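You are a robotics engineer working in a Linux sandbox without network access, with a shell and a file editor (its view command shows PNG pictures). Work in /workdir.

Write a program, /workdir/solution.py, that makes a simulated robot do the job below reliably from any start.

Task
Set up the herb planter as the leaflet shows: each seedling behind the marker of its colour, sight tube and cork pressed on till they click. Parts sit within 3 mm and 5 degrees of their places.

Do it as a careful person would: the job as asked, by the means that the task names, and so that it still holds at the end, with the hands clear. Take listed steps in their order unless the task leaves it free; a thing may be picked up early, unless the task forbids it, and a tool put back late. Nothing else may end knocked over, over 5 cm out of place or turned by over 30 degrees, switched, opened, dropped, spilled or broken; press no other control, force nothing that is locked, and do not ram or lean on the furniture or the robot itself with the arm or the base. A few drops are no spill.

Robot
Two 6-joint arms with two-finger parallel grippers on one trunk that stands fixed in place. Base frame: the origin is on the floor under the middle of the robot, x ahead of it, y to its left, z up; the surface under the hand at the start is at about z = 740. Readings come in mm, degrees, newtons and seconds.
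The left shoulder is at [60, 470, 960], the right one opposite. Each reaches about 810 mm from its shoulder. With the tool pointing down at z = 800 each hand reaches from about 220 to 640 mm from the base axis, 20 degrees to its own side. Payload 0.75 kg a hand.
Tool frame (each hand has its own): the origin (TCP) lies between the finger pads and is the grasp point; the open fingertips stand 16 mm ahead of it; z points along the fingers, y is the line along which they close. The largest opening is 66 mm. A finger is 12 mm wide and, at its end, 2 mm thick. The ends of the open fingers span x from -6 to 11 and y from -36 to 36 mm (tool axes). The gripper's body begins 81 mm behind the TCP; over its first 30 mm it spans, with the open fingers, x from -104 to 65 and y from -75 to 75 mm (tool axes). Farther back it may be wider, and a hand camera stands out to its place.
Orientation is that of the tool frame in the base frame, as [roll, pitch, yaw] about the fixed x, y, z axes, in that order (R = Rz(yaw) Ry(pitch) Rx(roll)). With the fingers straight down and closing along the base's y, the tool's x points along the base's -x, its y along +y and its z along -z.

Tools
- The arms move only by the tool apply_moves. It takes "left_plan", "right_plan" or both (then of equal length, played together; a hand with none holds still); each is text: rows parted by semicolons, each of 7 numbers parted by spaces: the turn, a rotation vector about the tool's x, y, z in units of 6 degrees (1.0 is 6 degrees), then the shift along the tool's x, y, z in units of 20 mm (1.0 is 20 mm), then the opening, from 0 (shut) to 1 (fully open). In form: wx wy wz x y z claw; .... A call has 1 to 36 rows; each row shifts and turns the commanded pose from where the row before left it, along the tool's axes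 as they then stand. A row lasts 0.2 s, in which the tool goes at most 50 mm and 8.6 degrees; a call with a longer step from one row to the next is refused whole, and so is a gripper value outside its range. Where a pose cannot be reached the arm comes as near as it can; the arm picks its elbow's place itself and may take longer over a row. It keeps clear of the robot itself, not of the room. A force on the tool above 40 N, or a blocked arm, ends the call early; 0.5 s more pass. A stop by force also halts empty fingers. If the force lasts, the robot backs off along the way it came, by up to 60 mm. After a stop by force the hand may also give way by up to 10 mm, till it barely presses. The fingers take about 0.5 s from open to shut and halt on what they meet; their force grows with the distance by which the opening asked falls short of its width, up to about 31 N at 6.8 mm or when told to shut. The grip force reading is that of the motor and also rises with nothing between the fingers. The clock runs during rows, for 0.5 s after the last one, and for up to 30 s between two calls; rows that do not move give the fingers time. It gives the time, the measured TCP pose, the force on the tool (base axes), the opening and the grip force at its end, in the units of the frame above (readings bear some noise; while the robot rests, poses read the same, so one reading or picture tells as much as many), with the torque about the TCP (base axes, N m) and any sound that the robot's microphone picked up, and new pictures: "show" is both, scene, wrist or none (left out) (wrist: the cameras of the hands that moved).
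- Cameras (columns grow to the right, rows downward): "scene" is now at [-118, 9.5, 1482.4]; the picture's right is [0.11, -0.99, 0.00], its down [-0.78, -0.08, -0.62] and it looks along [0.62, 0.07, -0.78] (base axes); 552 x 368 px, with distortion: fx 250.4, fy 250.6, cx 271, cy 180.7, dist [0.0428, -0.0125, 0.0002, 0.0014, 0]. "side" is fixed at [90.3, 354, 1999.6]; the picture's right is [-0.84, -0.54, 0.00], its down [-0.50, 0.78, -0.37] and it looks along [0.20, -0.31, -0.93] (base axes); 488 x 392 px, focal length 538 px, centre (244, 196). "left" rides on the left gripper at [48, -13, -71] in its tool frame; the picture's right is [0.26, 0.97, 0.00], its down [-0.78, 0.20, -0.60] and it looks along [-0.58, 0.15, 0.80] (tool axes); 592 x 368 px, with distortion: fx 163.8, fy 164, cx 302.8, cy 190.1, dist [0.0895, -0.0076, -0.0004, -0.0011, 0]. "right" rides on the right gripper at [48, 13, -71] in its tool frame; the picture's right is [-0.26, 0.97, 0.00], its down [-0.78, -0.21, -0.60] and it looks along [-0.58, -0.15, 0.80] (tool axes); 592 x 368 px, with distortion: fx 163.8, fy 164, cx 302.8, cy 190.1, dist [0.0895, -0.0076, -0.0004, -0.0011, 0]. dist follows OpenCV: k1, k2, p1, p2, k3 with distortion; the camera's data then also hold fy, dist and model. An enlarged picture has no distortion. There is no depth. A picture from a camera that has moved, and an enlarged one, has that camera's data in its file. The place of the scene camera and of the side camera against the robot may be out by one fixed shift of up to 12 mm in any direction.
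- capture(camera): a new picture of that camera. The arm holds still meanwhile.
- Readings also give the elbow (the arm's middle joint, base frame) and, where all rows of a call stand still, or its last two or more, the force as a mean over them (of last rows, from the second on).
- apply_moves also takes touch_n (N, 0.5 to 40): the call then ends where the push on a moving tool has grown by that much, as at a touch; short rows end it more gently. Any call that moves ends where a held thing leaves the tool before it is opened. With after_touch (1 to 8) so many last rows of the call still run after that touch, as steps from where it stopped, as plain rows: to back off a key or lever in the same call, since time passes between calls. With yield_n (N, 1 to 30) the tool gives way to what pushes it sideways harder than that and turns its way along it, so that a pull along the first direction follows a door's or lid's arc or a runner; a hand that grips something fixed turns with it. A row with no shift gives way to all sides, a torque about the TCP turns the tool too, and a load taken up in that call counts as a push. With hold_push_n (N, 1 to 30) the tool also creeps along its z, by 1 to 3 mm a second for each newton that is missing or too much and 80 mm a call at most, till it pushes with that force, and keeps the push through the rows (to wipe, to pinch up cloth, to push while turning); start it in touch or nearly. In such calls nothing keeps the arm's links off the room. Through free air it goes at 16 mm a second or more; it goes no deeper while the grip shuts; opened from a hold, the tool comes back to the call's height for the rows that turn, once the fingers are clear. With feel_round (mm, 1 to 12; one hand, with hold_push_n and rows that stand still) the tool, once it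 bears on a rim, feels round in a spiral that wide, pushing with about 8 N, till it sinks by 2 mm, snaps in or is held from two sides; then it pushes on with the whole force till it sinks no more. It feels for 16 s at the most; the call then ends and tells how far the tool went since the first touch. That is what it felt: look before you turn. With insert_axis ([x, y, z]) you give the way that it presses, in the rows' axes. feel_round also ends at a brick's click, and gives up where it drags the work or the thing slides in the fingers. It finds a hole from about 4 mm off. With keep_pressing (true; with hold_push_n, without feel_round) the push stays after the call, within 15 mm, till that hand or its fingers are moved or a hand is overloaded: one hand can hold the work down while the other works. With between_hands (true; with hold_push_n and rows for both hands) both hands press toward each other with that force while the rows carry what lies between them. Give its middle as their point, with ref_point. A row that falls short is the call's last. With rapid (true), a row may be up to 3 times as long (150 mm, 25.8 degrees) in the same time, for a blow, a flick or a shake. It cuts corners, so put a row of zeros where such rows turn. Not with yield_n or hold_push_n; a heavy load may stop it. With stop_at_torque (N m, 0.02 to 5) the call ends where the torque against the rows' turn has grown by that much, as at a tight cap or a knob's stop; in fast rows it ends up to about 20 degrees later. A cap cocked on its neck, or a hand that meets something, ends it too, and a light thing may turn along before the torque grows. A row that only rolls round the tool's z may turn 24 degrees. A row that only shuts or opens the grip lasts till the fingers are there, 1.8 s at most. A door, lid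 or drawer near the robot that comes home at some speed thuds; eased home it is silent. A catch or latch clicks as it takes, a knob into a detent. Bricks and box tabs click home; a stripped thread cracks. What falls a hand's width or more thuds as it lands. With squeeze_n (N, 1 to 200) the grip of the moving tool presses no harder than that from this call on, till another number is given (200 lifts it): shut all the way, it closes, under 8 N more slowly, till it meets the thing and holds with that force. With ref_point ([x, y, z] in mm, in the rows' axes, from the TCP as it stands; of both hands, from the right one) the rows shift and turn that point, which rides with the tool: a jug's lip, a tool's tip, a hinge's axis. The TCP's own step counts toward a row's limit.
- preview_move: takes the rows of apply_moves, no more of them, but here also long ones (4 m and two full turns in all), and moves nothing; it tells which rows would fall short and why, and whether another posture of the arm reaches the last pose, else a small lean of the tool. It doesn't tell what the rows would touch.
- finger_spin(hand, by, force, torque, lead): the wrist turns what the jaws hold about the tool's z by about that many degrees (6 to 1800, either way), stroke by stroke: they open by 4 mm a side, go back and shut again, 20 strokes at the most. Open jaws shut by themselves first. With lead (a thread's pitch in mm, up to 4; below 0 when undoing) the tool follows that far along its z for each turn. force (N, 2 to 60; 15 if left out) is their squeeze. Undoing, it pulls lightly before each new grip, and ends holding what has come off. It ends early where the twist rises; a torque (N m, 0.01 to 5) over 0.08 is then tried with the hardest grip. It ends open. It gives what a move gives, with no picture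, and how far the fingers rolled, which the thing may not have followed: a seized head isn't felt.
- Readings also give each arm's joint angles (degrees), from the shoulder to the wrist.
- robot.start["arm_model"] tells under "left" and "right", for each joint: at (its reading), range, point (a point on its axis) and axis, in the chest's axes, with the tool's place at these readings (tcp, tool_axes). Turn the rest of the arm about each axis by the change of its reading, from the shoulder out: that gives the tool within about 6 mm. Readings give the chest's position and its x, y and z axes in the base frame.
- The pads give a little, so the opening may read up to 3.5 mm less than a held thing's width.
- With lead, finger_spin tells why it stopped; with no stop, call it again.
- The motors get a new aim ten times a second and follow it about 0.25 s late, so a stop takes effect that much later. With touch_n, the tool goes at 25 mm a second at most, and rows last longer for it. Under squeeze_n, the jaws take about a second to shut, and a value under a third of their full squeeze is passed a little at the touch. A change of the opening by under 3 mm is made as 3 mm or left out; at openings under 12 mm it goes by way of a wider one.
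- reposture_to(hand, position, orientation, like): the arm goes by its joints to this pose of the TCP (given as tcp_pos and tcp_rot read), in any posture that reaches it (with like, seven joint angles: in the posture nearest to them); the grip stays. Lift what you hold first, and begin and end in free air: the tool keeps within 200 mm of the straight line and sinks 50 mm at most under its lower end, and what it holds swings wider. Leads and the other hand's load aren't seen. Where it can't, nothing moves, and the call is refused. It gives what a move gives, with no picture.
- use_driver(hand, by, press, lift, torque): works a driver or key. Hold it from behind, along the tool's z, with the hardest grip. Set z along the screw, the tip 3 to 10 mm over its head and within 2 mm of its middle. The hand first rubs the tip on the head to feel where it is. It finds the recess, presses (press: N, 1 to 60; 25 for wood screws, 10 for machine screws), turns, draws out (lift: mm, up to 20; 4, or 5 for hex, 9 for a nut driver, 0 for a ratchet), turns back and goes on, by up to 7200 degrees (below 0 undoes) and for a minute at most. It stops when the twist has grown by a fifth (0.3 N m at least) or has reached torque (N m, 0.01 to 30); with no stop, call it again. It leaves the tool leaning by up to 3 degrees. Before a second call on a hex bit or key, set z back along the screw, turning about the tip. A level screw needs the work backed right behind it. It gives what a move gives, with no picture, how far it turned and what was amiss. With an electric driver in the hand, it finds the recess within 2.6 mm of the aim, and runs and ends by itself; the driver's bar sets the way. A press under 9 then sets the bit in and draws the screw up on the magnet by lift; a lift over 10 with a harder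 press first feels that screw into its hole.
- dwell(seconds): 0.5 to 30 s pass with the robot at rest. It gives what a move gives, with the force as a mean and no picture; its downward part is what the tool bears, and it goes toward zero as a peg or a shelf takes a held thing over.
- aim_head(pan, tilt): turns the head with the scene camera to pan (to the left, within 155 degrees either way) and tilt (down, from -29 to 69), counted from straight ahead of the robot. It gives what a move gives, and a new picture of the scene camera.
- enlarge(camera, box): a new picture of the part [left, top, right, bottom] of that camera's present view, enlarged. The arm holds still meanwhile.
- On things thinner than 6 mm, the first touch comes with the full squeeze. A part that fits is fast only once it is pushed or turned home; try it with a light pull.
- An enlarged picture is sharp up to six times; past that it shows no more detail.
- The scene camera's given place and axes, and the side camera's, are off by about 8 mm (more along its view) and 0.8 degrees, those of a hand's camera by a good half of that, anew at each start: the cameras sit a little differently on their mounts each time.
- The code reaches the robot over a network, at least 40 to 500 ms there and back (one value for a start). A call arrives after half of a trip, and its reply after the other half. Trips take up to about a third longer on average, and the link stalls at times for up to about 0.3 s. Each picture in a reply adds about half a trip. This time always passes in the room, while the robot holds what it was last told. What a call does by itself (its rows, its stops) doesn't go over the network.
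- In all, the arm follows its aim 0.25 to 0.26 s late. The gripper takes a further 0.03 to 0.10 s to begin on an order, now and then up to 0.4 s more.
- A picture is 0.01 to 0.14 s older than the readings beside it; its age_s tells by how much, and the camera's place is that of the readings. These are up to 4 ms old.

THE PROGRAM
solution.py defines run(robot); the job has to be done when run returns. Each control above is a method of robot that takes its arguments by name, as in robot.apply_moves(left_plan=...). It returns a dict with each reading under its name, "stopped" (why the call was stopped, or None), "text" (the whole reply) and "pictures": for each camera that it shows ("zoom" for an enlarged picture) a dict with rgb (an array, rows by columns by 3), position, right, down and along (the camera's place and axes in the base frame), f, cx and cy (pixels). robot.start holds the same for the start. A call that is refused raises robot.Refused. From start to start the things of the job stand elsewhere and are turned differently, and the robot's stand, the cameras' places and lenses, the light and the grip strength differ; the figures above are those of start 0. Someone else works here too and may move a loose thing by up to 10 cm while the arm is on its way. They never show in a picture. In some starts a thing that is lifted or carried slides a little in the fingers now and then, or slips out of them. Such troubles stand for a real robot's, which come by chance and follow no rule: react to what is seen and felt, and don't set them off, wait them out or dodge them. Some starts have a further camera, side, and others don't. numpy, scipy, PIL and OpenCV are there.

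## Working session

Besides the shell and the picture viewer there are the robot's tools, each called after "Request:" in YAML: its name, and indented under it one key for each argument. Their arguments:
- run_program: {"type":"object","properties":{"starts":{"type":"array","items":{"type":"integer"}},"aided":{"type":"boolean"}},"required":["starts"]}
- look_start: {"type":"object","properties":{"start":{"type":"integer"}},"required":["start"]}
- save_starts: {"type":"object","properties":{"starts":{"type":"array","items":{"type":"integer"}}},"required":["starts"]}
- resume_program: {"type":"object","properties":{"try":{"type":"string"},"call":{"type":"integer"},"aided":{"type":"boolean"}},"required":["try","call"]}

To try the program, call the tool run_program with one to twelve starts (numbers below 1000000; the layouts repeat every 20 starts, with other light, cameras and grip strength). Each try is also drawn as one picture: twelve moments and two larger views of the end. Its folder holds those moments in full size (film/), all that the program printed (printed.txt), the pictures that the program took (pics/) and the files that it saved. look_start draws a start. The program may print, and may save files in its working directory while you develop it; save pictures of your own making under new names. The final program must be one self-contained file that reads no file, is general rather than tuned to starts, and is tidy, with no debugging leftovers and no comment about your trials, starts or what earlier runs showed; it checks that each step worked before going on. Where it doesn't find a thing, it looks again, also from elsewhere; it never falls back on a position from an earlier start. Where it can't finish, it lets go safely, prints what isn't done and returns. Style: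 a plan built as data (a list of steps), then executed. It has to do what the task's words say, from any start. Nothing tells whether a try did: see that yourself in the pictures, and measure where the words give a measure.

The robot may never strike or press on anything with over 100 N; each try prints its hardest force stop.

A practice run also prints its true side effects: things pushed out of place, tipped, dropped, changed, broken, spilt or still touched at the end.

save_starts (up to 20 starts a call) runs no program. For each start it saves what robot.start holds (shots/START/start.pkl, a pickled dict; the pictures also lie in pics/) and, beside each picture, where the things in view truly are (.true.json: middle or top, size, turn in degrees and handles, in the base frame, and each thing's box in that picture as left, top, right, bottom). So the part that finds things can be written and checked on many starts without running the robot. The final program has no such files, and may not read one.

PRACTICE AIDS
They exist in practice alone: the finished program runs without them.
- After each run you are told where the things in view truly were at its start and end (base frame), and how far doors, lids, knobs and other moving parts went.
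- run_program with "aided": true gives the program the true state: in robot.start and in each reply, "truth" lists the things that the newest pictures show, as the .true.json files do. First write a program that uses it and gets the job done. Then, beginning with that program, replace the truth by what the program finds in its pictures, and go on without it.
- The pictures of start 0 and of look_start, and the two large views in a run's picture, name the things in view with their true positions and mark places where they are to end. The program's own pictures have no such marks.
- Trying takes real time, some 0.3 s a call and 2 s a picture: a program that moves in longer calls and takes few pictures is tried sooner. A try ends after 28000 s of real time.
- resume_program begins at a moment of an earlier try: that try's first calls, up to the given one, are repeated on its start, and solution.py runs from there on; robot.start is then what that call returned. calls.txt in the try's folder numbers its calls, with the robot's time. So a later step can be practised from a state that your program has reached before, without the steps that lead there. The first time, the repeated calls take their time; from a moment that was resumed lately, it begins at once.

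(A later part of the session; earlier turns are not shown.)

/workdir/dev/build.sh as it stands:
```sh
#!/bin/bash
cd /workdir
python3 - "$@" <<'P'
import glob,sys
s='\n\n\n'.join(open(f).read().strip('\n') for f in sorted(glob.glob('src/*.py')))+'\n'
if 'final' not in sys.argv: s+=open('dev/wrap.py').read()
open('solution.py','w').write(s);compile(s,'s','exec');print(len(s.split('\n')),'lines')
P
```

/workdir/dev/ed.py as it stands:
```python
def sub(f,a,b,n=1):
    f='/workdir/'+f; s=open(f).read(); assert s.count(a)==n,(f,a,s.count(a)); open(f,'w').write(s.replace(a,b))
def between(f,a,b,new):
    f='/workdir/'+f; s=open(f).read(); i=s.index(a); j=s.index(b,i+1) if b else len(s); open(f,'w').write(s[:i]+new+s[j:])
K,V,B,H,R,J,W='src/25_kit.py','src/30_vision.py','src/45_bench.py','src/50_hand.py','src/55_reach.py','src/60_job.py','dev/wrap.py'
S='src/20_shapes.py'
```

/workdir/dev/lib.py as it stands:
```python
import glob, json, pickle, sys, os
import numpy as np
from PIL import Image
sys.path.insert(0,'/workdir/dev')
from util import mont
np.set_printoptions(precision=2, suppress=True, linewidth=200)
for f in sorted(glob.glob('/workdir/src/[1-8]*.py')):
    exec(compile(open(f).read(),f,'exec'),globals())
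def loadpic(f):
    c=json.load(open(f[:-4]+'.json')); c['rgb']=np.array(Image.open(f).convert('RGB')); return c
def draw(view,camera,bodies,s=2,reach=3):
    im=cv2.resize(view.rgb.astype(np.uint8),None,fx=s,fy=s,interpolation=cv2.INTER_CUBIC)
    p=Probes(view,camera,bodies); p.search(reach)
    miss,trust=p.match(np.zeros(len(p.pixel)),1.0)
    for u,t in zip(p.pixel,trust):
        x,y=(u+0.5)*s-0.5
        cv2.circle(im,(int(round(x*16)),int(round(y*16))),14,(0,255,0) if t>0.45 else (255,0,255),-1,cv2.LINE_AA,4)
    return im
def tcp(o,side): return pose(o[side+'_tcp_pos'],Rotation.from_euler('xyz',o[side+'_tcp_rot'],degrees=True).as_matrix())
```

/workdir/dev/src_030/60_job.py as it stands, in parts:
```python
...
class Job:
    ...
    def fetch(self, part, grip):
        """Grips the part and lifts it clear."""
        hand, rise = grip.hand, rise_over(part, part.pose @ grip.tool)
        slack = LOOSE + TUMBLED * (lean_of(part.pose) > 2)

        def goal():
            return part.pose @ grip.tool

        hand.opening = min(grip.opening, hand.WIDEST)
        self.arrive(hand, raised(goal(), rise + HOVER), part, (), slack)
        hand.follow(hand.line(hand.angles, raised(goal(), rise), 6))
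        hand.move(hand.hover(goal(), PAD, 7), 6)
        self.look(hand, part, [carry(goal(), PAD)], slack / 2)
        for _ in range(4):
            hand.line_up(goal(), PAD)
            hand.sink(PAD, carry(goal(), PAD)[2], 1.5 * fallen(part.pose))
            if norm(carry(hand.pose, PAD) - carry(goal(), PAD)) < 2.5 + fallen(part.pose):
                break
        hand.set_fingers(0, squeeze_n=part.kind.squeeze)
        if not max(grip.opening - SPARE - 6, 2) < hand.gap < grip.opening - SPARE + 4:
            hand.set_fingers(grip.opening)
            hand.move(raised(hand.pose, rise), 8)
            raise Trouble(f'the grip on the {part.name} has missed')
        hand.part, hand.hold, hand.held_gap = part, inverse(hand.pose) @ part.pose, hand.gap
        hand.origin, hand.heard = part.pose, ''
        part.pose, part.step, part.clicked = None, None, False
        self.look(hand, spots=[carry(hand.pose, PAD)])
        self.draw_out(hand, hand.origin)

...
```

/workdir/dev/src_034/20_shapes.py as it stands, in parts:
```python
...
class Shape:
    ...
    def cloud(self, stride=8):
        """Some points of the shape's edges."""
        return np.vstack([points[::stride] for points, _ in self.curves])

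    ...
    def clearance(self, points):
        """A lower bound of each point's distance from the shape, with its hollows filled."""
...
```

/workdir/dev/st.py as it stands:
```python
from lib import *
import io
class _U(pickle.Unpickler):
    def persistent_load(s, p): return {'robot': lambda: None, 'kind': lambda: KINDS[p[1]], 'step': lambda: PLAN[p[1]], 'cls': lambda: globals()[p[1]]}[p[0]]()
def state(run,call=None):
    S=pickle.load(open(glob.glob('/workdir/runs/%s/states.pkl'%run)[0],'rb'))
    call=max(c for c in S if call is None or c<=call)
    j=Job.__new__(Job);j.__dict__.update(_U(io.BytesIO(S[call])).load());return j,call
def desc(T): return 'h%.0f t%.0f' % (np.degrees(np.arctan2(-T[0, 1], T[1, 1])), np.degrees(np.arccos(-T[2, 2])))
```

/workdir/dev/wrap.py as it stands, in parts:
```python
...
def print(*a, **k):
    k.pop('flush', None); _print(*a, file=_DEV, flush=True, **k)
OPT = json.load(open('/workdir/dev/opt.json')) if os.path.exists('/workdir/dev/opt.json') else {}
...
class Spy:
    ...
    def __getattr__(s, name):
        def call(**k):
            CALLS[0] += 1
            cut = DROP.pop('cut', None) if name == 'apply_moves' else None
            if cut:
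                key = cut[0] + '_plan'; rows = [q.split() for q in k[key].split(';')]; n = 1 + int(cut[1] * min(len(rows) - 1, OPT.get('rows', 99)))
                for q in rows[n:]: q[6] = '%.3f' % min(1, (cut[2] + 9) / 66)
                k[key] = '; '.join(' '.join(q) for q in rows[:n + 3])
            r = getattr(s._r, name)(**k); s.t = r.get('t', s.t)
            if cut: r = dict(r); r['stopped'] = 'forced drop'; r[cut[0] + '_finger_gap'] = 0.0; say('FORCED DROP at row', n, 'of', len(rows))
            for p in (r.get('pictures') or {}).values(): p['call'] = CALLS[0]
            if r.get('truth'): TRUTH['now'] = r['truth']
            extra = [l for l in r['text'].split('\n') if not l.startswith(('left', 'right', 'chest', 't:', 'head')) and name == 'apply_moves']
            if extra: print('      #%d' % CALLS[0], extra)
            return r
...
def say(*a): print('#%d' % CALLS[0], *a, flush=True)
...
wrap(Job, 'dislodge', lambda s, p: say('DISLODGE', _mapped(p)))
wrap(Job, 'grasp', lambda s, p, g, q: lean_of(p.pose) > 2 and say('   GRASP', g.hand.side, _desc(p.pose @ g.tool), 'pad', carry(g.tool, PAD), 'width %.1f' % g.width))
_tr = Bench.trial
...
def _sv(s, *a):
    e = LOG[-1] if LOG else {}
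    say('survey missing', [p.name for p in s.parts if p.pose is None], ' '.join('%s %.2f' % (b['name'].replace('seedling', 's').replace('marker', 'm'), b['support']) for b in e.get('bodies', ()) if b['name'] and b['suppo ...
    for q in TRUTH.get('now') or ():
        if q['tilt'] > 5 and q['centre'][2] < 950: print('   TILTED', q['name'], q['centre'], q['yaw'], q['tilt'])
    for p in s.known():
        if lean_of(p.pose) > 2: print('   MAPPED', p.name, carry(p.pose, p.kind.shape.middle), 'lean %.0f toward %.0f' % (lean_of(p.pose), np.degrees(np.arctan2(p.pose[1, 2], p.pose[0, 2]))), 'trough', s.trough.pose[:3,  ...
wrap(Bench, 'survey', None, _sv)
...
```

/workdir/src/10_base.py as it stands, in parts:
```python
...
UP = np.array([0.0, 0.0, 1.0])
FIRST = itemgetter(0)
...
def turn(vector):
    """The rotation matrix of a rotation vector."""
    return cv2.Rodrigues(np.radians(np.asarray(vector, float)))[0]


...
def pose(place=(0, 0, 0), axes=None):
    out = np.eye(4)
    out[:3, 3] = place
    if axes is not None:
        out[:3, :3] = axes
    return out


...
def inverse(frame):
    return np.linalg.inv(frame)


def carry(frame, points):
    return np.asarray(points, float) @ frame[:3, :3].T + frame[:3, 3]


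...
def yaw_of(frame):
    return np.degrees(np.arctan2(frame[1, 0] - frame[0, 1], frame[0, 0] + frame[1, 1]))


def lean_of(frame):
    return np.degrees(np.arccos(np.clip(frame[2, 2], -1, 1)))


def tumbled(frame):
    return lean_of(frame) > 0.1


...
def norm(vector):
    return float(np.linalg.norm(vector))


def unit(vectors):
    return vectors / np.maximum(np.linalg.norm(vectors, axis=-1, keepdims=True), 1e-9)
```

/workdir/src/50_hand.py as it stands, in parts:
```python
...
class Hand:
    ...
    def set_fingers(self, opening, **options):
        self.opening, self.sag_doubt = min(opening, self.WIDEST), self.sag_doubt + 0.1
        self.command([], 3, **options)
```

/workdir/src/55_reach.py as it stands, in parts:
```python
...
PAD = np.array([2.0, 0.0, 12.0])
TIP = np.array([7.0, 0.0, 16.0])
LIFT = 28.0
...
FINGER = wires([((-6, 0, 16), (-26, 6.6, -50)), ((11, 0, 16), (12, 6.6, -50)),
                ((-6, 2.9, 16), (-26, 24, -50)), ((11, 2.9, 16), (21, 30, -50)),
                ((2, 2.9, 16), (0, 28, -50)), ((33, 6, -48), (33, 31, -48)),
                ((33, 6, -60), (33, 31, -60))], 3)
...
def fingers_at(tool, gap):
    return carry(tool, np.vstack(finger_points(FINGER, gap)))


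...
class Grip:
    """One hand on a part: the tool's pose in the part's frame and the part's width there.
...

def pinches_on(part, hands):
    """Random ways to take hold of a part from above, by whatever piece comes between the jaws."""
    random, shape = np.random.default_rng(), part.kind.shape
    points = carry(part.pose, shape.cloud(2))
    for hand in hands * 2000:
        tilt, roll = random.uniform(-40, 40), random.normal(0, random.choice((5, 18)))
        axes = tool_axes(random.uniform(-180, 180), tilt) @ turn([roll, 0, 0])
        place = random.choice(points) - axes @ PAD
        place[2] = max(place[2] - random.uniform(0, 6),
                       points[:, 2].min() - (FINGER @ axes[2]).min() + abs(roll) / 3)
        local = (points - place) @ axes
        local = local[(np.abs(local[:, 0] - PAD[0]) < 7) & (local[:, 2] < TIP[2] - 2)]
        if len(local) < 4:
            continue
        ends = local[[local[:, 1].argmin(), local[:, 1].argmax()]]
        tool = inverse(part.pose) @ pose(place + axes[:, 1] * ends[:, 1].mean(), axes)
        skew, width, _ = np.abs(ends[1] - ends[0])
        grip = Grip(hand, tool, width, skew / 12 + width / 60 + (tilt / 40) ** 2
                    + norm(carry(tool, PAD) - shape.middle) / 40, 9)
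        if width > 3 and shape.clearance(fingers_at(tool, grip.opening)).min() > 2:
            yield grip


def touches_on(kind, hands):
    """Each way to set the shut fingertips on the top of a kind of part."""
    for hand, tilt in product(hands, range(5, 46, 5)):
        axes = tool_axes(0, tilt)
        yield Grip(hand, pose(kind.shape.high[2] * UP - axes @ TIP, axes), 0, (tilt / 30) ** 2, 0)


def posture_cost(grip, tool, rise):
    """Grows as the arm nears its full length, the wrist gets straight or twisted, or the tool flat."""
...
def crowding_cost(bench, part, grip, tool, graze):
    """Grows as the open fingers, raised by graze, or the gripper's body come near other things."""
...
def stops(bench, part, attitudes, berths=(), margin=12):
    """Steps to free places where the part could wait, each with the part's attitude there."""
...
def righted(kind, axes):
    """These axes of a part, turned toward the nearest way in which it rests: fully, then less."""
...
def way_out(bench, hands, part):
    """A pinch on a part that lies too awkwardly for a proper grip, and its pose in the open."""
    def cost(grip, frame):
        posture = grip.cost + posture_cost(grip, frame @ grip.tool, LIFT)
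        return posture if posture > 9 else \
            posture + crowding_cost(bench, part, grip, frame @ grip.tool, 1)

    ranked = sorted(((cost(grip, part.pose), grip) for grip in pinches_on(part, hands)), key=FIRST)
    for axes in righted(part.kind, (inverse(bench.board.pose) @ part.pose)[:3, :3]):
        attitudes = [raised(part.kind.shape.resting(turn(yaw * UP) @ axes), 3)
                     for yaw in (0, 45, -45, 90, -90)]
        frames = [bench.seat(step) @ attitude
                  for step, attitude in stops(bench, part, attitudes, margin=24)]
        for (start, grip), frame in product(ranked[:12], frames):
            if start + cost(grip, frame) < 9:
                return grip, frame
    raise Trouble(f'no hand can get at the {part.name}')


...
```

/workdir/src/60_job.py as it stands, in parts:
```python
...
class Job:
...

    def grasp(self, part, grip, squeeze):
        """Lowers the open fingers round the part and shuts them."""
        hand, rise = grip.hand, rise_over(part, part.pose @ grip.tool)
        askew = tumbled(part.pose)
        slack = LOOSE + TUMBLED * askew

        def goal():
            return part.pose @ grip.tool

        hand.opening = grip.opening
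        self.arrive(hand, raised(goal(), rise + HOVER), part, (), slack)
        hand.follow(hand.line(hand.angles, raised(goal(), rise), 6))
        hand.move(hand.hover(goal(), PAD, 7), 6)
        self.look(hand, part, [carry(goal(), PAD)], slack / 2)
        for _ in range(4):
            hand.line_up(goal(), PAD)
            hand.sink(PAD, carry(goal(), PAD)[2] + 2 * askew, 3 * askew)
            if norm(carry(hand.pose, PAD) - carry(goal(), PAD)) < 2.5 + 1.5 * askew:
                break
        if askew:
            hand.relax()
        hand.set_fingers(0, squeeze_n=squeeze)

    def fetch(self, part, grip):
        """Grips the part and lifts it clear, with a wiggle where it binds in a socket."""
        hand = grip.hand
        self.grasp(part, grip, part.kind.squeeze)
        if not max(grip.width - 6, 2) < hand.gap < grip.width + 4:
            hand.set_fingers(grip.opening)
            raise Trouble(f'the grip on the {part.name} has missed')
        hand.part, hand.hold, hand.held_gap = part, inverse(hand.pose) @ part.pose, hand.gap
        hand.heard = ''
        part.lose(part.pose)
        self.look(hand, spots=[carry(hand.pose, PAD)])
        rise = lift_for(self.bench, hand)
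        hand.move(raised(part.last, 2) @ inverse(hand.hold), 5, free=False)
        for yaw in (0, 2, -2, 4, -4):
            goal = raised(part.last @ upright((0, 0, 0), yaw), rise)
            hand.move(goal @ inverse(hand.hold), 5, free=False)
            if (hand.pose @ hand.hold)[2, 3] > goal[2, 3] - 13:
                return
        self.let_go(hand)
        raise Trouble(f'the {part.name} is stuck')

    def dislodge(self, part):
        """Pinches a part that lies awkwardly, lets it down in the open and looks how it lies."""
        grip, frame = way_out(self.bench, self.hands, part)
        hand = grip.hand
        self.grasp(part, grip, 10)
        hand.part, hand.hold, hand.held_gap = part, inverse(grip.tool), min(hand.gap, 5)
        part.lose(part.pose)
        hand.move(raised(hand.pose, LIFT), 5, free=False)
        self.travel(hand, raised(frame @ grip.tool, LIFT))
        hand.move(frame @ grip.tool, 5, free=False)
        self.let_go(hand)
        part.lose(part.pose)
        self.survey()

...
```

```bash
cd /workdir/dev; python3 - <<'P'
from ed import *
sub(W,"n = 1 + int(cut[1] * min(len(rows) - 1, OPT.get('rows', 99)))","n0 = OPT.get('row0', 1); n = min(n0 + int(cut[1] * (min(len(rows), OPT.get('rows', 99) + 1) - n0)), len(rows) - 1)")
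sub(W,"lean_of(p.pose) > 2 and say('   GRASP'","tumbled(p.pose) and say('   GRASP'")
sub(W,"if lean_of(p.pose) > 2: print('   MAPPED'","if tumbled(p.pose): print('   MAPPED'")
P
echo '{"drops":1,"pool":[1],"steps":[0,1],"row0":4,"rows":8,"seed":2}' > opt.json; ./build.sh
```

```text
2354 lines
```

Request:
run_program:
  starts: [220,223,226,228,230,234,231,221]
  aided: true

```text
start 220: the program ran to its end; ended at 330 s after 169 calls; force stops 0; side effects: none; picture: runs/035_start220/film.png
truly, at the start (base frame, mm): level float middle [390.0, 195.0, 785.0], turned -90.0 degrees; bamboo deck middle [394.0, -5.0, 763.0], turned -90.0 degrees; slotted plant pot middle [305.0, 190.0, 771.0], turned -90.0 degrees; basil seedling middle [305.0, -123.0, 790.0], turned -90.0 degrees; basil marker middle [530.0, -210.0, 779.0], turned -90.0 degrees; slotted plant pot middle [305.0, 107.0, 771.0], turned -90.0 degrees; chives seedling middle [305.0, -193.0, 797.0], turned -90.0 degrees; chives marker middle [390.0, -210.0, 779.0], turned -90.0 degrees; slotted plant pot middle [305.0, 24.0, 771.0], turned -90.0 degrees; parsley seedling middle [305.0, -53.0, 787.0], turned -90.0 degrees; parsley marker middle [460.0, -210.0, 779.0], turned -90.0 degrees; clear sight tube middle [535.0, 195.0, 774.0], turned -90.0 degrees; cork stopper middle [465.0, 197.0, 765.0], turned -90.0 degrees; blue planter trough middle [503.0, -5.0, 777.0], turned -90.0 degrees; potting board middle [430.0, -5.0, 754.0], turned -90.0 degrees; breakfast tray middle [438.0, 394.0, 756.0], turned -90.0 degrees
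truly, at the end (base frame, mm): level float middle [510.0, 118.0, 792.0], turned -99.0 degrees; bamboo deck middle [511.0, -6.0, 807.0], turned -90.0 degrees; slotted plant pot middle [305.0, 190.0, 771.0], turned -90.0 degrees; basil seedling middle [305.0, -123.0, 790.0], turned -90.0 degrees; basil marker middle [530.0, -210.0, 779.0], turned -90.0 degrees; slotted plant pot middle [305.0, 107.0, 771.0], turned -90.0 degrees; chives seedling middle [305.0, -193.0, 797.0], turned -90.0 degrees; chives marker middle [390.0, -210.0, 779.0], turned -90.0 degrees; slotted plant pot middle [305.0, 24.0, 771.0], turned -90.0 degrees; parsley seedling middle [305.0, -53.0, 787.0], turned -90.0 degrees; parsley marker middle [460.0, -210.0, 779.0], turned -90.0 degrees; clear sight tube middle [535.0, 195.0, 774.0], turned -90.0 degrees; cork stopper middle [465.0, 197.0, 765.0], turned -90.0 degrees; knurled gland nut middle [333.0, -325.0, 747.0], turned -90.0 degrees; green index cap middle [312.0, -502.0, 747.0], turned -90.0 degrees; knurled gland nut middle [402.0, -325.0, 747.0], turned -90.0 degrees

start 223: the program ran to its end; ended at 257 s after 137 calls; force stops 0; side effects: none; picture: runs/035_start223/film.png
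truly, at the start (base frame, mm): level float middle [390.0, 145.0, 785.0], turned -90.0 degrees; bamboo deck middle [394.0, -55.0, 763.0], turned -90.0 degrees; slotted plant pot middle [305.0, 140.0, 771.0], turned -90.0 degrees; basil seedling middle [305.0, -173.0, 790.0], turned -90.0 degrees; basil marker middle [530.0, -260.0, 779.0], turned -90.0 degrees; slotted plant pot middle [305.0, 57.0, 771.0], turned -90.0 degrees; chives seedling middle [305.0, -243.0, 797.0], turned -90.0 degrees; chives marker middle [390.0, -260.0, 779.0], turned -90.0 degrees; slotted plant pot middle [305.0, -26.0, 771.0], turned -90.0 degrees; parsley seedling middle [305.0, -103.0, 787.0], turned -90.0 degrees; parsley marker middle [460.0, -260.0, 779.0], turned -90.0 degrees; clear sight tube middle [535.0, 145.0, 774.0], turned -90.0 degrees; cork stopper middle [465.0, 147.0, 765.0], turned -90.0 degrees; potting board middle [430.0, -55.0, 754.0], turned -90.0 degrees; blue planter trough middle [503.0, -55.0, 777.0], turned -90.0 degrees; breakfast tray middle [438.0, 344.0, 756.0], turned -90.0 degrees
truly, at the end (base frame, mm): level float middle [510.0, 68.0, 792.0], turned -91.0 degrees; bamboo deck middle [509.0, -56.0, 807.0], turned -90.0 degrees; slotted plant pot middle [305.0, 140.0, 771.0], turned -90.0 degrees; basil seedling middle [305.0, -173.0, 790.0], turned -90.0 degrees; basil marker middle [530.0, -260.0, 779.0], turned -90.0 degrees; slotted plant pot middle [305.0, 57.0, 771.0], turned -90.0 degrees; chives seedling middle [305.0, -243.0, 797.0], turned -90.0 degrees; chives marker middle [390.0, -260.0, 779.0], turned -90.0 degrees; slotted plant pot middle [305.0, -26.0, 771.0], turned -90.0 degrees; parsley seedling middle [305.0, -103.0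, 787.0], turned -90.0 degrees; parsley marker middle [460.0, -260.0, 779.0], turned -90.0 degrees; clear sight tube middle [535.0, 145.0, 774.0], turned -90.0 degrees; cork stopper middle [465.0, 147.0, 765.0], turned -90.0 degrees; knurled gland nut middle [333.0, -375.0, 747.0], turned -90.0 degrees; knurled gland nut middle [402.0, -375.0, 747.0], turned -90.0 degrees; green index cap middle [312.0, -552.0, 747.0], turned -90.0 degrees

start 226: the program ran to its end; ended at 271 s after 159 calls; force stops 0; side effects: none; picture: runs/035_start226/film.png
truly, at the start (base frame, mm): level float middle [490.0, 245.0, 785.0], turned -90.0 degrees; bamboo deck middle [494.0, 45.0, 763.0], turned -90.0 degrees; slotted plant pot middle [405.0, 240.0, 771.0], turned -90.0 degrees; basil seedling middle [405.0, -73.0, 790.0], turned -90.0 degrees; basil marker middle [630.0, -160.0, 779.0], turned -90.0 degrees; slotted plant pot middle [405.0, 157.0, 771.0], turned -90.0 degrees; chives seedling middle [405.0, -143.0, 797.0], turned -90.0 degrees; chives marker middle [490.0, -160.0, 779.0], turned -90.0 degrees; slotted plant pot middle [405.0, 74.0, 771.0], turned -90.0 degrees; parsley seedling middle [405.0, -3.0, 787.0], turned -90.0 degrees; parsley marker middle [560.0, -160.0, 779.0], turned -90.0 degrees; clear sight tube middle [635.0, 245.0, 774.0], turned -90.0 degrees; cork stopper middle [565.0, 247.0, 765.0], turned -90.0 degrees; knurled gland nut middle [433.0, -275.0, 747.0], turned -90.0 degrees; potting board middle [530.0, 45.0, 754.0], turned -90.0 degrees; knurled gland nut middle [502.0, -275.0, 747.0], turned -90.0 degrees
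truly, at the end (base frame, mm): level float middle [610.0, 168.0, 792.0], turned -93.0 degrees; bamboo deck middle [609.0, 46.0, 807.0], turned -90.0 degrees; slotted plant pot middle [405.0, 240.0, 771.0], turned -90.0 degrees; basil seedling middle [405.0, -73.0, 790.0], turned -90.0 degrees; basil marker middle [630.0, -160.0, 779.0], turned -90.0 degrees; slotted plant pot middle [405.0, 157.0, 771.0], turned -90.0 degrees; chives seedling middle [405.0, -143.0, 797.0], turned -90.0 degrees; chives marker middle [490.0, -160.0, 779.0], turned -90.0 degrees; slotted plant pot middle [405.0, 74.0, 771.0], turned -90.0 degrees; parsley seedling middle [405.0, -3.0, 787.0], turned -90.0 degrees; parsley marker middle [560.0, -160.0, 779.0], turned -90.0 degrees; clear sight tube middle [635.0, 245.0, 774.0], turned -90.0 degrees; cork stopper middle [565.0, 247.0, 765.0], turned -90.0 degrees; green index cap middle [412.0, -452.0, 747.0], turned -90.0 degrees; red index cap middle [412.0, -512.0, 747.0], turned -90.0 degrees; knurled gland nut middle [433.0, -275.0, 747.0], turned -90.0 degrees

start 228: the program ran to its end; ended at 370 s after 115 calls; force stops 0; side effects: none; picture: runs/035_start228/film.png
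truly, at the start (base frame, mm): level float middle [440.0, 145.0, 785.0], turned -90.0 degrees; bamboo deck middle [444.0, -55.0, 763.0], turned -90.0 degrees; slotted plant pot middle [355.0, 140.0, 771.0], turned -90.0 degrees; basil seedling middle [355.0, -173.0, 790.0], turned -90.0 degrees; basil marker middle [580.0, -260.0, 779.0], turned -90.0 degrees; slotted plant pot middle [355.0, 57.0, 771.0], turned -90.0 degrees; chives seedling middle [355.0, -243.0, 797.0], turned -90.0 degrees; chives marker middle [440.0, -260.0, 779.0], turned -90.0 degrees; slotted plant pot middle [355.0, -26.0, 771.0], turned -90.0 degrees; parsley seedling middle [355.0, -103.0, 787.0], turned -90.0 degrees; parsley marker middle [510.0, -260.0, 779.0], turned -90.0 degrees; clear sight tube middle [585.0, 145.0, 774.0], turned -90.0 degrees; cork stopper middle [515.0, 147.0, 765.0], turned -90.0 degrees; knurled gland nut middle [383.0, -375.0, 747.0], turned -90.0 degrees; knurled gland nut middle [452.0, -375.0, 747.0], turned -90.0 degrees; potting board middle [480.0, -55.0, 754.0], turned -90.0 degrees
truly, at the end (base frame, mm): level float middle [560.0, 68.0, 792.0], turned -115.0 degrees; bamboo deck middle [503.0, -56.0, 782.0], turned -90.0 degrees; slotted plant pot middle [355.0, 140.0, 771.0], turned -90.0 degrees; basil seedling middle [355.0, -173.0, 790.0], turned -90.0 degrees; basil marker middle [580.0, -260.0, 779.0], turned -90.0 degrees; slotted plant pot middle [355.0, 57.0, 771.0], turned -90.0 degrees; chives seedling middle [355.0, -243.0, 797.0], turned -90.0 degrees; chives marker middle [440.0, -260.0, 779.0], turned -90.0 degrees; slotted plant pot middle [355.0, -26.0, 771.0], turned -90.0 degrees; parsley seedling middle [355.0, -103.0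, 787.0], turned -90.0 degrees; parsley marker middle [510.0, -260.0, 779.0], turned -90.0 degrees; clear sight tube middle [585.0, 145.0, 774.0], turned -90.0 degrees; cork stopper middle [515.0, 147.0, 765.0], turned -90.0 degrees; knurled gland nut middle [383.0, -375.0, 747.0], turned -90.0 degrees; knurled gland nut middle [452.0, -375.0, 747.0], turned -90.0 degrees; green index cap middle [362.0, -552.0, 747.0], turned -90.0 degrees

start 230: the program ran to its end; ended at 308 s after 141 calls; force stops 0; side effects: none; picture: runs/035_start230/film.png
truly, at the start (base frame, mm): level float middle [440.0, 245.0, 785.0], turned -90.0 degrees; bamboo deck middle [444.0, 45.0, 763.0], turned -90.0 degrees; slotted plant pot middle [355.0, 240.0, 771.0], turned -90.0 degrees; basil seedling middle [355.0, -73.0, 790.0], turned -90.0 degrees; basil marker middle [580.0, -160.0, 779.0], turned -90.0 degrees; slotted plant pot middle [355.0, 157.0, 771.0], turned -90.0 degrees; chives seedling middle [355.0, -143.0, 797.0], turned -90.0 degrees; chives marker middle [440.0, -160.0, 779.0], turned -90.0 degrees; slotted plant pot middle [355.0, 74.0, 771.0], turned -90.0 degrees; parsley seedling middle [355.0, -3.0, 787.0], turned -90.0 degrees; parsley marker middle [510.0, -160.0, 779.0], turned -90.0 degrees; clear sight tube middle [585.0, 245.0, 774.0], turned -90.0 degrees; cork stopper middle [515.0, 247.0, 765.0], turned -90.0 degrees; potting board middle [480.0, 45.0, 754.0], turned -90.0 degrees; knurled gland nut middle [383.0, -275.0, 747.0], turned -90.0 degrees; blue planter trough middle [553.0, 45.0, 777.0], turned -90.0 degrees
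truly, at the end (base frame, mm): level float middle [560.0, 168.0, 792.0], turned -90.0 degrees; bamboo deck middle [559.0, 46.0, 807.0], turned -90.0 degrees; slotted plant pot middle [355.0, 240.0, 771.0], turned -90.0 degrees; basil seedling middle [355.0, -73.0, 790.0], turned -90.0 degrees; basil marker middle [580.0, -160.0, 779.0], turned -90.0 degrees; slotted plant pot middle [355.0, 157.0, 771.0], turned -90.0 degrees; chives seedling middle [355.0, -143.0, 797.0], turned -90.0 degrees; chives marker middle [440.0, -160.0, 779.0], turned -90.0 degrees; slotted plant pot middle [355.0, 74.0, 771.0], turned -90.0 degrees; parsley seedling middle [355.0, -3.0, 787.0], turned -90.0 degrees; parsley marker middle [510.0, -160.0, 779.0], turned -90.0 degrees; clear sight tube middle [585.0, 245.0, 774.0], turned -90.0 degrees; cork stopper middle [515.0, 247.0, 765.0], turned -90.0 degrees; green index cap middle [362.0, -452.0, 747.0], turned -90.0 degrees; red index cap middle [362.0, -512.0, 747.0], turned -90.0 degrees; knurled gland nut middle [383.0, -275.0, 747.0], turned -90.0 degrees

start 234: the program ran to its end; ended at 258 s after 152 calls; force stops 0; side effects: none; picture: runs/035_start234/film.png
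truly, at the start (base frame, mm): level float middle [390.0, 95.0, 785.0], turned -90.0 degrees; bamboo deck middle [394.0, -105.0, 763.0], turned -90.0 degrees; slotted plant pot middle [305.0, 90.0, 771.0], turned -90.0 degrees; basil seedling middle [305.0, -223.0, 790.0], turned -90.0 degrees; basil marker middle [530.0, -310.0, 779.0], turned -90.0 degrees; slotted plant pot middle [305.0, 7.0, 771.0], turned -90.0 degrees; chives seedling middle [305.0, -293.0, 797.0], turned -90.0 degrees; chives marker middle [390.0, -310.0, 779.0], turned -90.0 degrees; slotted plant pot middle [305.0, -76.0, 771.0], turned -90.0 degrees; parsley seedling middle [305.0, -153.0, 787.0], turned -90.0 degrees; parsley marker middle [460.0, -310.0, 779.0], turned -90.0 degrees; clear sight tube middle [535.0, 95.0, 774.0], turned -90.0 degrees; cork stopper middle [465.0, 97.0, 765.0], turned -90.0 degrees; potting board middle [430.0, -105.0, 754.0], turned -90.0 degrees; blue planter trough middle [503.0, -105.0, 777.0], turned -90.0 degrees; breakfast tray middle [438.0, 294.0, 756.0], turned -90.0 degrees
truly, at the end (base frame, mm): level float middle [510.0, 18.0, 792.0], turned -110.0 degrees; bamboo deck middle [509.0, -105.0, 807.0], turned -90.0 degrees; slotted plant pot middle [305.0, 90.0, 771.0], turned -90.0 degrees; basil seedling middle [305.0, -223.0, 790.0], turned -90.0 degrees; basil marker middle [530.0, -310.0, 779.0], turned -90.0 degrees; slotted plant pot middle [305.0, 7.0, 771.0], turned -90.0 degrees; chives seedling middle [305.0, -293.0, 797.0], turned -90.0 degrees; chives marker middle [390.0, -310.0, 779.0], turned -90.0 degrees; slotted plant pot middle [305.0, -76.0, 771.0], turned -90.0 degrees; parsley seedling middle [305.0, -153.0,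 787.0], turned -90.0 degrees; parsley marker middle [460.0, -310.0, 779.0], turned -90.0 degrees; clear sight tube middle [535.0, 95.0, 774.0], turned -90.0 degrees; cork stopper middle [465.0, 97.0, 765.0], turned -90.0 degrees; knurled gland nut middle [333.0, -425.0, 747.0], turned -90.0 degrees; knurled gland nut middle [402.0, -425.0, 747.0], turned -90.0 degrees; knurled gland nut middle [471.0, -425.0, 747.0], turned -90.0 degrees

start 231: the program ran to its end; ended at 1142 s after 741 calls; force stops 0; side effects: none; picture: runs/035_start231/film.png
truly, at the start (base frame, mm): level float middle [440.0, 195.0, 785.0], turned -90.0 degrees; bamboo deck middle [444.0, -5.0, 763.0], turned -90.0 degrees; slotted plant pot middle [355.0, 190.0, 771.0], turned -90.0 degrees; basil seedling middle [355.0, -123.0, 790.0], turned -90.0 degrees; basil marker middle [580.0, -210.0, 779.0], turned -90.0 degrees; slotted plant pot middle [355.0, 107.0, 771.0], turned -90.0 degrees; chives seedling middle [355.0, -193.0, 797.0], turned -90.0 degrees; chives marker middle [440.0, -210.0, 779.0], turned -90.0 degrees; slotted plant pot middle [355.0, 24.0, 771.0], turned -90.0 degrees; parsley seedling middle [355.0, -53.0, 787.0], turned -90.0 degrees; parsley marker middle [510.0, -210.0, 779.0], turned -90.0 degrees; clear sight tube middle [585.0, 195.0, 774.0], turned -90.0 degrees; cork stopper middle [515.0, 197.0, 765.0], turned -90.0 degrees; knurled gland nut middle [383.0, -325.0, 747.0], turned -90.0 degrees; potting board middle [480.0, -5.0, 754.0], turned -90.0 degrees; knurled gland nut middle [452.0, -325.0, 747.0], turned -90.0 degrees
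truly, at the end (base frame, mm): level float middle [539.0, 132.0, 792.0], turned -87.0 degrees; bamboo deck middle [448.0, 1.0, 760.0], turned -90.0 degrees; slotted plant pot middle [354.0, 191.0, 771.0], turned -90.0 degrees; basil seedling middle [354.0, -122.0, 790.0], turned -90.0 degrees; basil marker middle [580.0, -208.0, 779.0], turned -90.0 degrees; slotted plant pot middle [354.0, 108.0, 771.0], turned -90.0 degrees; chives seedling middle [355.0, -192.0, 797.0], turned -90.0 degrees; chives marker middle [440.0, -208.0, 779.0], turned -90.0 degrees; slotted plant pot middle [354.0, 25.0, 771.0], turned -90.0 degrees; parsley seedling middle [354.0, -52.0, 787.0], turned -90.0 degrees; parsley marker middle [510.0, -208.0, 779.0], turned -90.0 degrees; clear sight tube middle [584.0, 197.0, 774.0], turned -90.0 degrees; cork stopper middle [514.0, 199.0, 765.0], turned -90.0 degrees; knurled gland nut middle [383.0, -325.0, 747.0], turned -90.0 degrees; green index cap middle [362.0, -502.0, 747.0], turned -90.0 degrees; knurled gland nut middle [452.0, -325.0, 747.0], turned -90.0 degrees

start 221: the program ran to its end; ended at 362 s after 110 calls; force stops 0; side effects: none; picture: runs/035_start221/film.png
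truly, at the start (base frame, mm): level float middle [390.0, 195.0, 785.0], turned -90.0 degrees; bamboo deck middle [394.0, -5.0, 763.0], turned -90.0 degrees; slotted plant pot middle [305.0, 190.0, 771.0], turned -90.0 degrees; basil seedling middle [305.0, -123.0, 790.0], turned -90.0 degrees; basil marker middle [530.0, -210.0, 779.0], turned -90.0 degrees; slotted plant pot middle [305.0, 107.0, 771.0], turned -90.0 degrees; chives seedling middle [305.0, -193.0, 797.0], turned -90.0 degrees; chives marker middle [390.0, -210.0, 779.0], turned -90.0 degrees; slotted plant pot middle [305.0, 24.0, 771.0], turned -90.0 degrees; parsley seedling middle [305.0, -53.0, 787.0], turned -90.0 degrees; parsley marker middle [460.0, -210.0, 779.0], turned -90.0 degrees; clear sight tube middle [535.0, 195.0, 774.0], turned -90.0 degrees; cork stopper middle [465.0, 197.0, 765.0], turned -90.0 degrees; potting board middle [430.0, -5.0, 754.0], turned -90.0 degrees; blue planter trough middle [503.0, -5.0, 777.0], turned -90.0 degrees; knurled gland nut middle [402.0, -325.0, 747.0], turned -90.0 degrees
truly, at the end (base frame, mm): level float middle [510.0, 118.0, 792.0], turned -90.0 degrees; bamboo deck middle [415.0, -10.0, 782.0], turned -90.0 degrees; slotted plant pot middle [305.0, 190.0, 771.0], turned -90.0 degrees; basil seedling middle [305.0, -123.0, 790.0], turned -90.0 degrees; basil marker middle [530.0, -210.0, 779.0], turned -90.0 degrees; slotted plant pot middle [305.0, 107.0, 771.0], turned -90.0 degrees; chives seedling middle [305.0, -193.0, 797.0], turned -90.0 degrees; chives marker middle [390.0, -210.0, 779.0], turned -90.0 degrees; slotted plant pot middle [305.0, 24.0, 771.0], turned -90.0 degrees; parsley seedling middle [305.0, -53.0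, 787.0], turned -90.0 degrees; parsley marker middle [460.0, -210.0, 779.0], turned -90.0 degrees; clear sight tube middle [535.0, 195.0, 774.0], turned -90.0 degrees; cork stopper middle [465.0, 197.0, 765.0], turned -90.0 degrees; knurled gland nut middle [333.0, -325.0, 747.0], turned -90.0 degrees; green index cap middle [312.0, -502.0, 747.0], turned -90.0 degrees; knurled gland nut middle [402.0, -325.0, 747.0], turned -90.0 degrees
```

```bash
cd /workdir; N=14 dev/dr '035*'
```

```text
== 035_start220
#77 SLIP deck at [470.7 -10.1 844. ] from [375.6 -8. 752. ] 
#83 search deck 0.99/0a 0.98/0r 0.98/0a 0.7/0r 
Not done: sight tube, cork, basil pot, chives pot, parsley pot, parsley seedling, basil seedling, chives seedling, basil-m, chives-m, parsley-m
#169 END real 509s cpu 108s
== 035_start221
#74 SLIP deck at [516.4 -5.8 843.9] from [397.8 -7.2 752. ] 
#80 search deck 0.99/91a 0.99/91a 0.99/90a 0.38/0r 
 TILTED bamboo deck [415.0, -10.0, 782.0] -90.0 90
 MAPPED deck [418.7 -12.7 782.4] lean 91 toward 179 
#80 DISLODGE deck [418.7 -12.7 782.4] lean 91 toward 179 roll -0
Trouble: no hand can get at the deck
#83 search deck 0.99/91a 0.99/91a 0.9/91a 0.41/0r 
#86 search deck 0.99/91a 0.99/91a 0.65/92a 0.4/0r 
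#89 search deck 0.99/91a 0.99/91a 0.78/92a 0.38/0r 
 MAPPED deck [418.7 -12.7 782.3] lean 91 toward 179 
#89 DISLODGE deck [418.7 -12.7 782.3] lean 91 toward 179 roll -0
#92 search deck 0.99/91a 0.99/91a 0.88/91a 0.42/0r 
#95 search deck 0.99/91a 0.99/91a 0.88/91a 0.39/0r 
#98 search deck 0.99/91a 0.99/91a 0.99/90a 0.39/0r 
== 035_start223
#72 SLIP deck at [473.6 -56.9 845.3] from [398.4 -62. 752. ] 
#78 search deck 0.99/0r 0.98/0a 0.98/0a 0.66/6a 
Not done: sight tube, cork, basil pot, chives pot, parsley pot, parsley seedling, basil seedling, chives seedling, basil-m, chives-m, parsley-m
#137 END real 447s cpu 102s
== 035_start226
#77 SLIP deck at [530.2 50. 852.9] from [474.7 54.5 752. ] 
#83 search deck 0.98/0a 0.97/0r 0.66/0r 0.58/0r 
Not done: sight tube, cork, basil pot, chives pot, parsley pot, parsley seedling, basil seedling, chives seedling, basil-m, chives-m, parsley-m
#159 END real 484s cpu 105s
== 035_start228
#79 SLIP deck at [564.9 -44.6 835.2] from [447.5 -49.6 752. ] 
#85 search deck 0.94/91a 0.94/91a 0.31/13a 0.31/0r 
 TILTED bamboo deck [503.0, -56.0, 782.0] -90.0 90
 MAPPED deck [505.3 -49.5 783.3] lean 91 toward -180 
#85 DISLODGE deck [505.3 -49.5 783.3] lean 91 toward -180 roll -0
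Trouble: no hand can get at the deck
#88 search deck 0.94/91a 0.93/91a 0.33/0r 0.31/13a 
 MAPPED deck [505.3 -49.6 783.2] lean 91 toward -180 
#88 DISLODGE deck [505.3 -49.6 783.2] lean 91 toward -180 roll 0
#91 search deck 0.94/91a 0.94/91a 0.69/9a 0.34/0r 
#94 search deck 0.93/91a 0.93/91a 0.67/9a 0.36/0r 
 MAPPED deck [505.2 -49.6 783.3] lean 91 toward -180 
#94 DISLODGE deck [505.2 -49.6 783.3] lean 91 toward -180 roll 0
#97 search deck 0.93/91a 0.93/91a 0.66/9a 0.39/78a 
== 035_start230
#75 SLIP deck at [539.3 38. 846.8] from [464. 41.1 752. ] 
#81 search deck 0.97/0r 0.97/0a 0.61/0r 0.58/0r 
Not done: sight tube, cork, basil pot, chives pot, parsley pot, parsley seedling, basil seedling, chives seedling, basil-m, chives-m, parsley-m
#141 END real 508s cpu 108s
== 035_start231
#77 SLIP deck at [556.8 -3.2 839.6] from [439.3 -8.7 752. ] 
#83 search deck 0.92/2a 0.9/0r 0.68/78a 0.64/0r 
 TILTED bamboo deck [453.0, -6.0, 760.0] -88.0 178
Trouble: the left camera does not show the deck where it was
Trouble: the deck does not go into its place
#722 STEP FAILED deck
#735 search deck 0.93/2a 0.89/0r 0.72/77a 0.72/77a 
 TILTED bamboo deck [448.0, 1.0, 760.0] -90.0 178
Not done: deck, sight tube, cork, basil pot, chives pot, parsley pot, parsley seedling, basil seedling, chives seedling, basil-m, chives-m, parsley-m
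#741 END real 1728s cpu 353s
== 035_start234
#84 SLIP deck at [ 487.3 -102.4 848.5] from [ 392.5 -105.3 752. ] 
#90 search deck 0.98/0r 0.71/76a 0.66/76a 0.6/0r 
Not done: sight tube, cork, basil pot, chives pot, parsley pot, parsley seedling, basil seedling, chives seedling, basil-m, chives-m, parsley-m
#152 END real 473s cpu 104s
```

```bash
cd /workdir/dev; cat > t72.py <<'P'
from st import *
import time
for a in sys.argv[1:]:
    run,call,name=a.split(':')
    j,c=state(run,int(call)); b=j.bench
    p=[p for p in b.parts if p.name==name and p.pose is not None and tumbled(p.pose)][0]
    def cost(grip, frame): return grip.cost + posture_cost(grip, frame @ grip.tool, LIFT)+crowding_cost(b, p, grip, frame @ grip.tool, 1)
    t=time.time(); G=list(pinches_on(p,j.hands)); R=sorted(((cost(g,p.pose),g) for g in G),key=FIRST)
    print(a,len(G),'%.1fs'%(time.time()-t))
    for c_,g in R[:4]: print('  %.1f %.1f'%(c_,g.cost),g.hand.side,desc(p.pose@g.tool),carry(g.tool,PAD),'%.1f'%g.width)
    t=time.time()
    try:
        g,f=way_out(b,j.hands,p); print('  ->',g.hand.side,desc(f@g.tool),'lean %.0f'%lean_of(f),f[:3,3],'yaw %.0f'%yaw_of(f),'%.1fs'%(time.time()-t))
    except Trouble as e: print(e,'%.1fs'%(time.time()-t))
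P
python3 t72.py 035_start221:80:deck 035_start228:85:deck 034_start206:54:float 034_start206:88:float "034_start210:621:basil marker"; grep -n DISLODGE ../runs/034_start214/dev.txt | head -3
```

```text
035_start221:80:deck 831 4.9s
  1.5 1.2 right h85 t20 [  4.87 -19.61   3.79] 24.6
  1.6 1.3 left h-95 t7 [-11.36  18.54   6.2 ] 17.5
  2.1 1.4 left h-95 t5 [-11.83  18.27   9.56] 19.6
  2.2 1.9 right h96 t11 [ 14.79 -12.85   7.98] 17.0
no hand can get at the deck 7.8s
035_start228:85:deck 840 4.5s
  3.3 2.1 right h-100 t17 [27.97 -3.76  7.25] 17.2
  3.3 2.4 right h68 t15 [25.86 21.48  7.25] 21.5
  3.3 2.6 right h87 t30 [27.69  2.3   7.48] 15.9
  3.4 2.9 right h67 t11 [ 28.89 -52.06   7.34] 21.6
no hand can get at the deck 6.5s
034_start206:54:float 631 3.2s
  3.1 1.0 left h-97 t14 [ 0.33 -0.24 14.53] 19.9
  3.2 1.2 left h-100 t26 [-2.53 -0.27 18.87] 20.0
  3.2 1.4 left h75 t31 [-3.17 -0.56 16.57] 19.7
  3.3 1.4 left h77 t33 [-2.4  -0.39 15.8 ] 19.8
no hand can get at the float 3.3s
034_start206:88:float 606 3.0s
  2.5 1.0 left h-112 t23 [-3.76 -0.87 15.24] 18.5
  3.0 1.2 left h83 t19 [-1.33 -0.09 17.07] 19.6
  inf 0.9 left h-97 t9 [ 1.41  0.49 19.38] 19.7
  inf 1.5 left h80 t32 [-0.45  0.07 17.18] 19.9
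no hand can get at the float 3.2s
034_start210:621:basil marker 2271 7.8s
  1.4 1.0 right h1 t13 [  2.01 -11.5   50.27] 18.0
  1.5 1.2 right h3 t22 [  1.97 -14.66  52.73] 10.1
  1.7 1.2 right h75 t23 [-0.33 18.22 49.13] 5.7
  1.7 1.3 right h-5 t23 [  2.27 -14.48  51.45] 11.0
  -> right h6 t49 lean 52 [443.89  37.33 758.28] yaw -165 6.0s
328:#595 DISLODGE basil marker [ 604.7 -230.   752.7] lean 112 toward 1 roll 0
340:#612 DISLODGE basil marker [ 604.9 -230.4  752. ] lean 112 toward 1 roll 1
352:#629 DISLODGE basil marker [ 604.7 -230.4  752.8] lean 112 toward 1 roll 1
```

```bash
cd /workdir/dev; python3 - <<'P'
from ed import *
between(R,"def pinches_on(","def touches_on(",'''def pinches_on(part, hands):
    """Random ways to take a part from above, squarely, by whatever piece comes between the jaws."""
    random, shape = np.random.default_rng(), part.kind.shape
    points = carry(part.pose, shape.cloud(2))
    for hand in hands * 2000:
        spin = random.uniform(0, 360) if part.kind.round else random.choice((0, 180))
        across = part.pose[:3, :3] @ turn(spin * UP)[:, random.integers(3)] * random.choice((1, -1))
        along, tilt = unit(np.cross(UP, across)), random.uniform(-45, 45)
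        axes = np.c_[along, across, np.cross(along, across)] @ turn([0, tilt, 0])
        place = random.choice(points) - axes @ PAD
        place[2] = max(place[2] - random.uniform(0, 9),
                       points[:, 2].min() - (FINGER @ axes[2]).min() + 15 * abs(across[2]))
        local = (points - place) @ axes
        local = local[(np.abs(local[:, 0] - PAD[0]) < 7) & (local[:, 2] < TIP[2] - 2)]
        if len(local) < 4 or abs(across[2]) > 0.65:
            continue
        ends = local[[local[:, 1].argmin(), local[:, 1].argmax()]]
        tool = inverse(part.pose) @ pose(place + across * ends[:, 1].mean(), axes)
        skew, width, _ = np.abs(ends[1] - ends[0])
        bite = min(TIP[2] - ends[:, 2].max(), 10)
        grip = Grip(hand, tool, width, skew / 12 + 3 / bite + (tilt / 45) ** 2
                    + norm(carry(tool, PAD) - shape.middle) / 40, 9)
        if width > 3 and shape.clearance(fingers_at(tool, grip.opening)).min() > 2:
            yield grip


''')
sub(R,"""    for axes in righted(part.kind, (inverse(bench.board.pose) @ part.pose)[:3, :3]):
""","""    turned = righted(part.kind, (inverse(bench.board.pose) @ part.pose)[:3, :3])
    for margin, axes in product((26, 8), turned):
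""")
sub(R,"stops(bench, part, attitudes, margin=24)","stops(bench, part, attitudes, margin=margin)")
sub(J,"self.grasp(part, grip, 10)","self.grasp(part, grip)")
sub(J,"self.grasp(part, grip, part.kind.squeeze)","self.grasp(part, grip)")
sub(J,"def grasp(self, part, grip, squeeze):","def grasp(self, part, grip):")
sub(J,"hand.set_fingers(0, squeeze_n=squeeze)","hand.set_fingers(0, squeeze_n=part.kind.squeeze)")
sub(W,"lambda s, p, g, q: tumbled","lambda s, p, g: tumbled")
P
python3 t72.py 035_start221:80:deck 035_start228:85:deck 034_start206:54:float 034_start206:88:float "034_start210:621:basil marker" "034_start214:595:basil marker"
```

```text
035_start221:80:deck 1290 5.3s
  1.3 1.0 right h89 t12 [-7.37 20.9   7.5 ] 15.0
  1.4 1.1 right h89 t11 [ 11.47 -14.41   7.5 ] 15.0
  1.4 1.0 right h89 t6 [16.14  3.16  7.5 ] 15.0
  1.5 1.2 right h89 t16 [19.38  0.    7.5 ] 15.0
  -> right h89 t40 lean 54 [397.85 -27.67 779.6 ] yaw -0 8.3s
035_start228:85:deck 1260 4.8s
  2.6 1.8 right h90 t24 [ 25.52 -26.95   7.5 ] 15.0
  2.9 2.2 right h90 t23 [ 28.41 -34.76   7.5 ] 15.0
  3.0 2.0 right h90 t29 [23.72 24.61  7.5 ] 15.0
  3.2 1.9 right h-90 t6 [ 27.61 -26.95   7.5 ] 15.0
  -> right h90 t40 lean 55 [447.87 -69.35 779.52] yaw 0 7.6s
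034_start206:54:float 1125 4.1s
  3.1 1.9 left h71 t29 [-4.42 -1.86 14.01] 15.2
  3.4 1.7 left h-105 t23 [-1.26 -0.29 17.56] 20.0
  3.4 1.7 left h75 t33 [-3.44 -0.79 19.53] 20.0
  3.5 2.1 left h-106 t25 [-5.45 -1.65 17.28] 19.0
  -> left h-9 t43 lean 90 [556.84 175.84 765.  ] yaw -9 4.3s
034_start206:88:float 1162 4.2s
  3.8 2.1 left h71 t23 [ 0.18  0.04 14.08] 20.0
  4.1 2.6 left h71 t39 [-8.94 -1.51 17.11] 16.2
  4.3 1.6 left h-108 t37 [-1.45 -0.18 20.01] 20.0
  inf 1.8 right h88 t46 [-3.58  3.05 16.97] 18.5
  -> left h-17 t42 lean 95 [557.79 179.51 766.49] yaw -16 4.6s
034_start210:621:basil marker 2546 8.0s
  1.6 0.9 right h91 t30 [ 0.   -4.   23.71] 4.0
  1.7 1.0 right h91 t18 [-0.   -1.4  48.13] 4.0
  1.7 1.0 right h91 t25 [ -0.   -12.45  35.55] 4.0
  1.7 1.1 right h91 t24 [ 0.    0.52 47.72] 4.0
  -> right h91 t45 lean 52 [443.89  37.33 758.28] yaw -165 6.7s
034_start214:595:basil marker 1859 5.9s
  inf 1.6 right h-89 t26 [-0.16 -5.98 27.  ] 54.0
  inf 2.3 left h1 t19 [-4.88  0.   52.84] 36.0
  inf 2.1 right h91 t42 [ 4.4  -5.74 27.  ] 54.0
  inf 2.3 left h-89 t29 [-0.18 -6.02 27.  ] 54.0
no hand can get at the basil marker 22.3s
```

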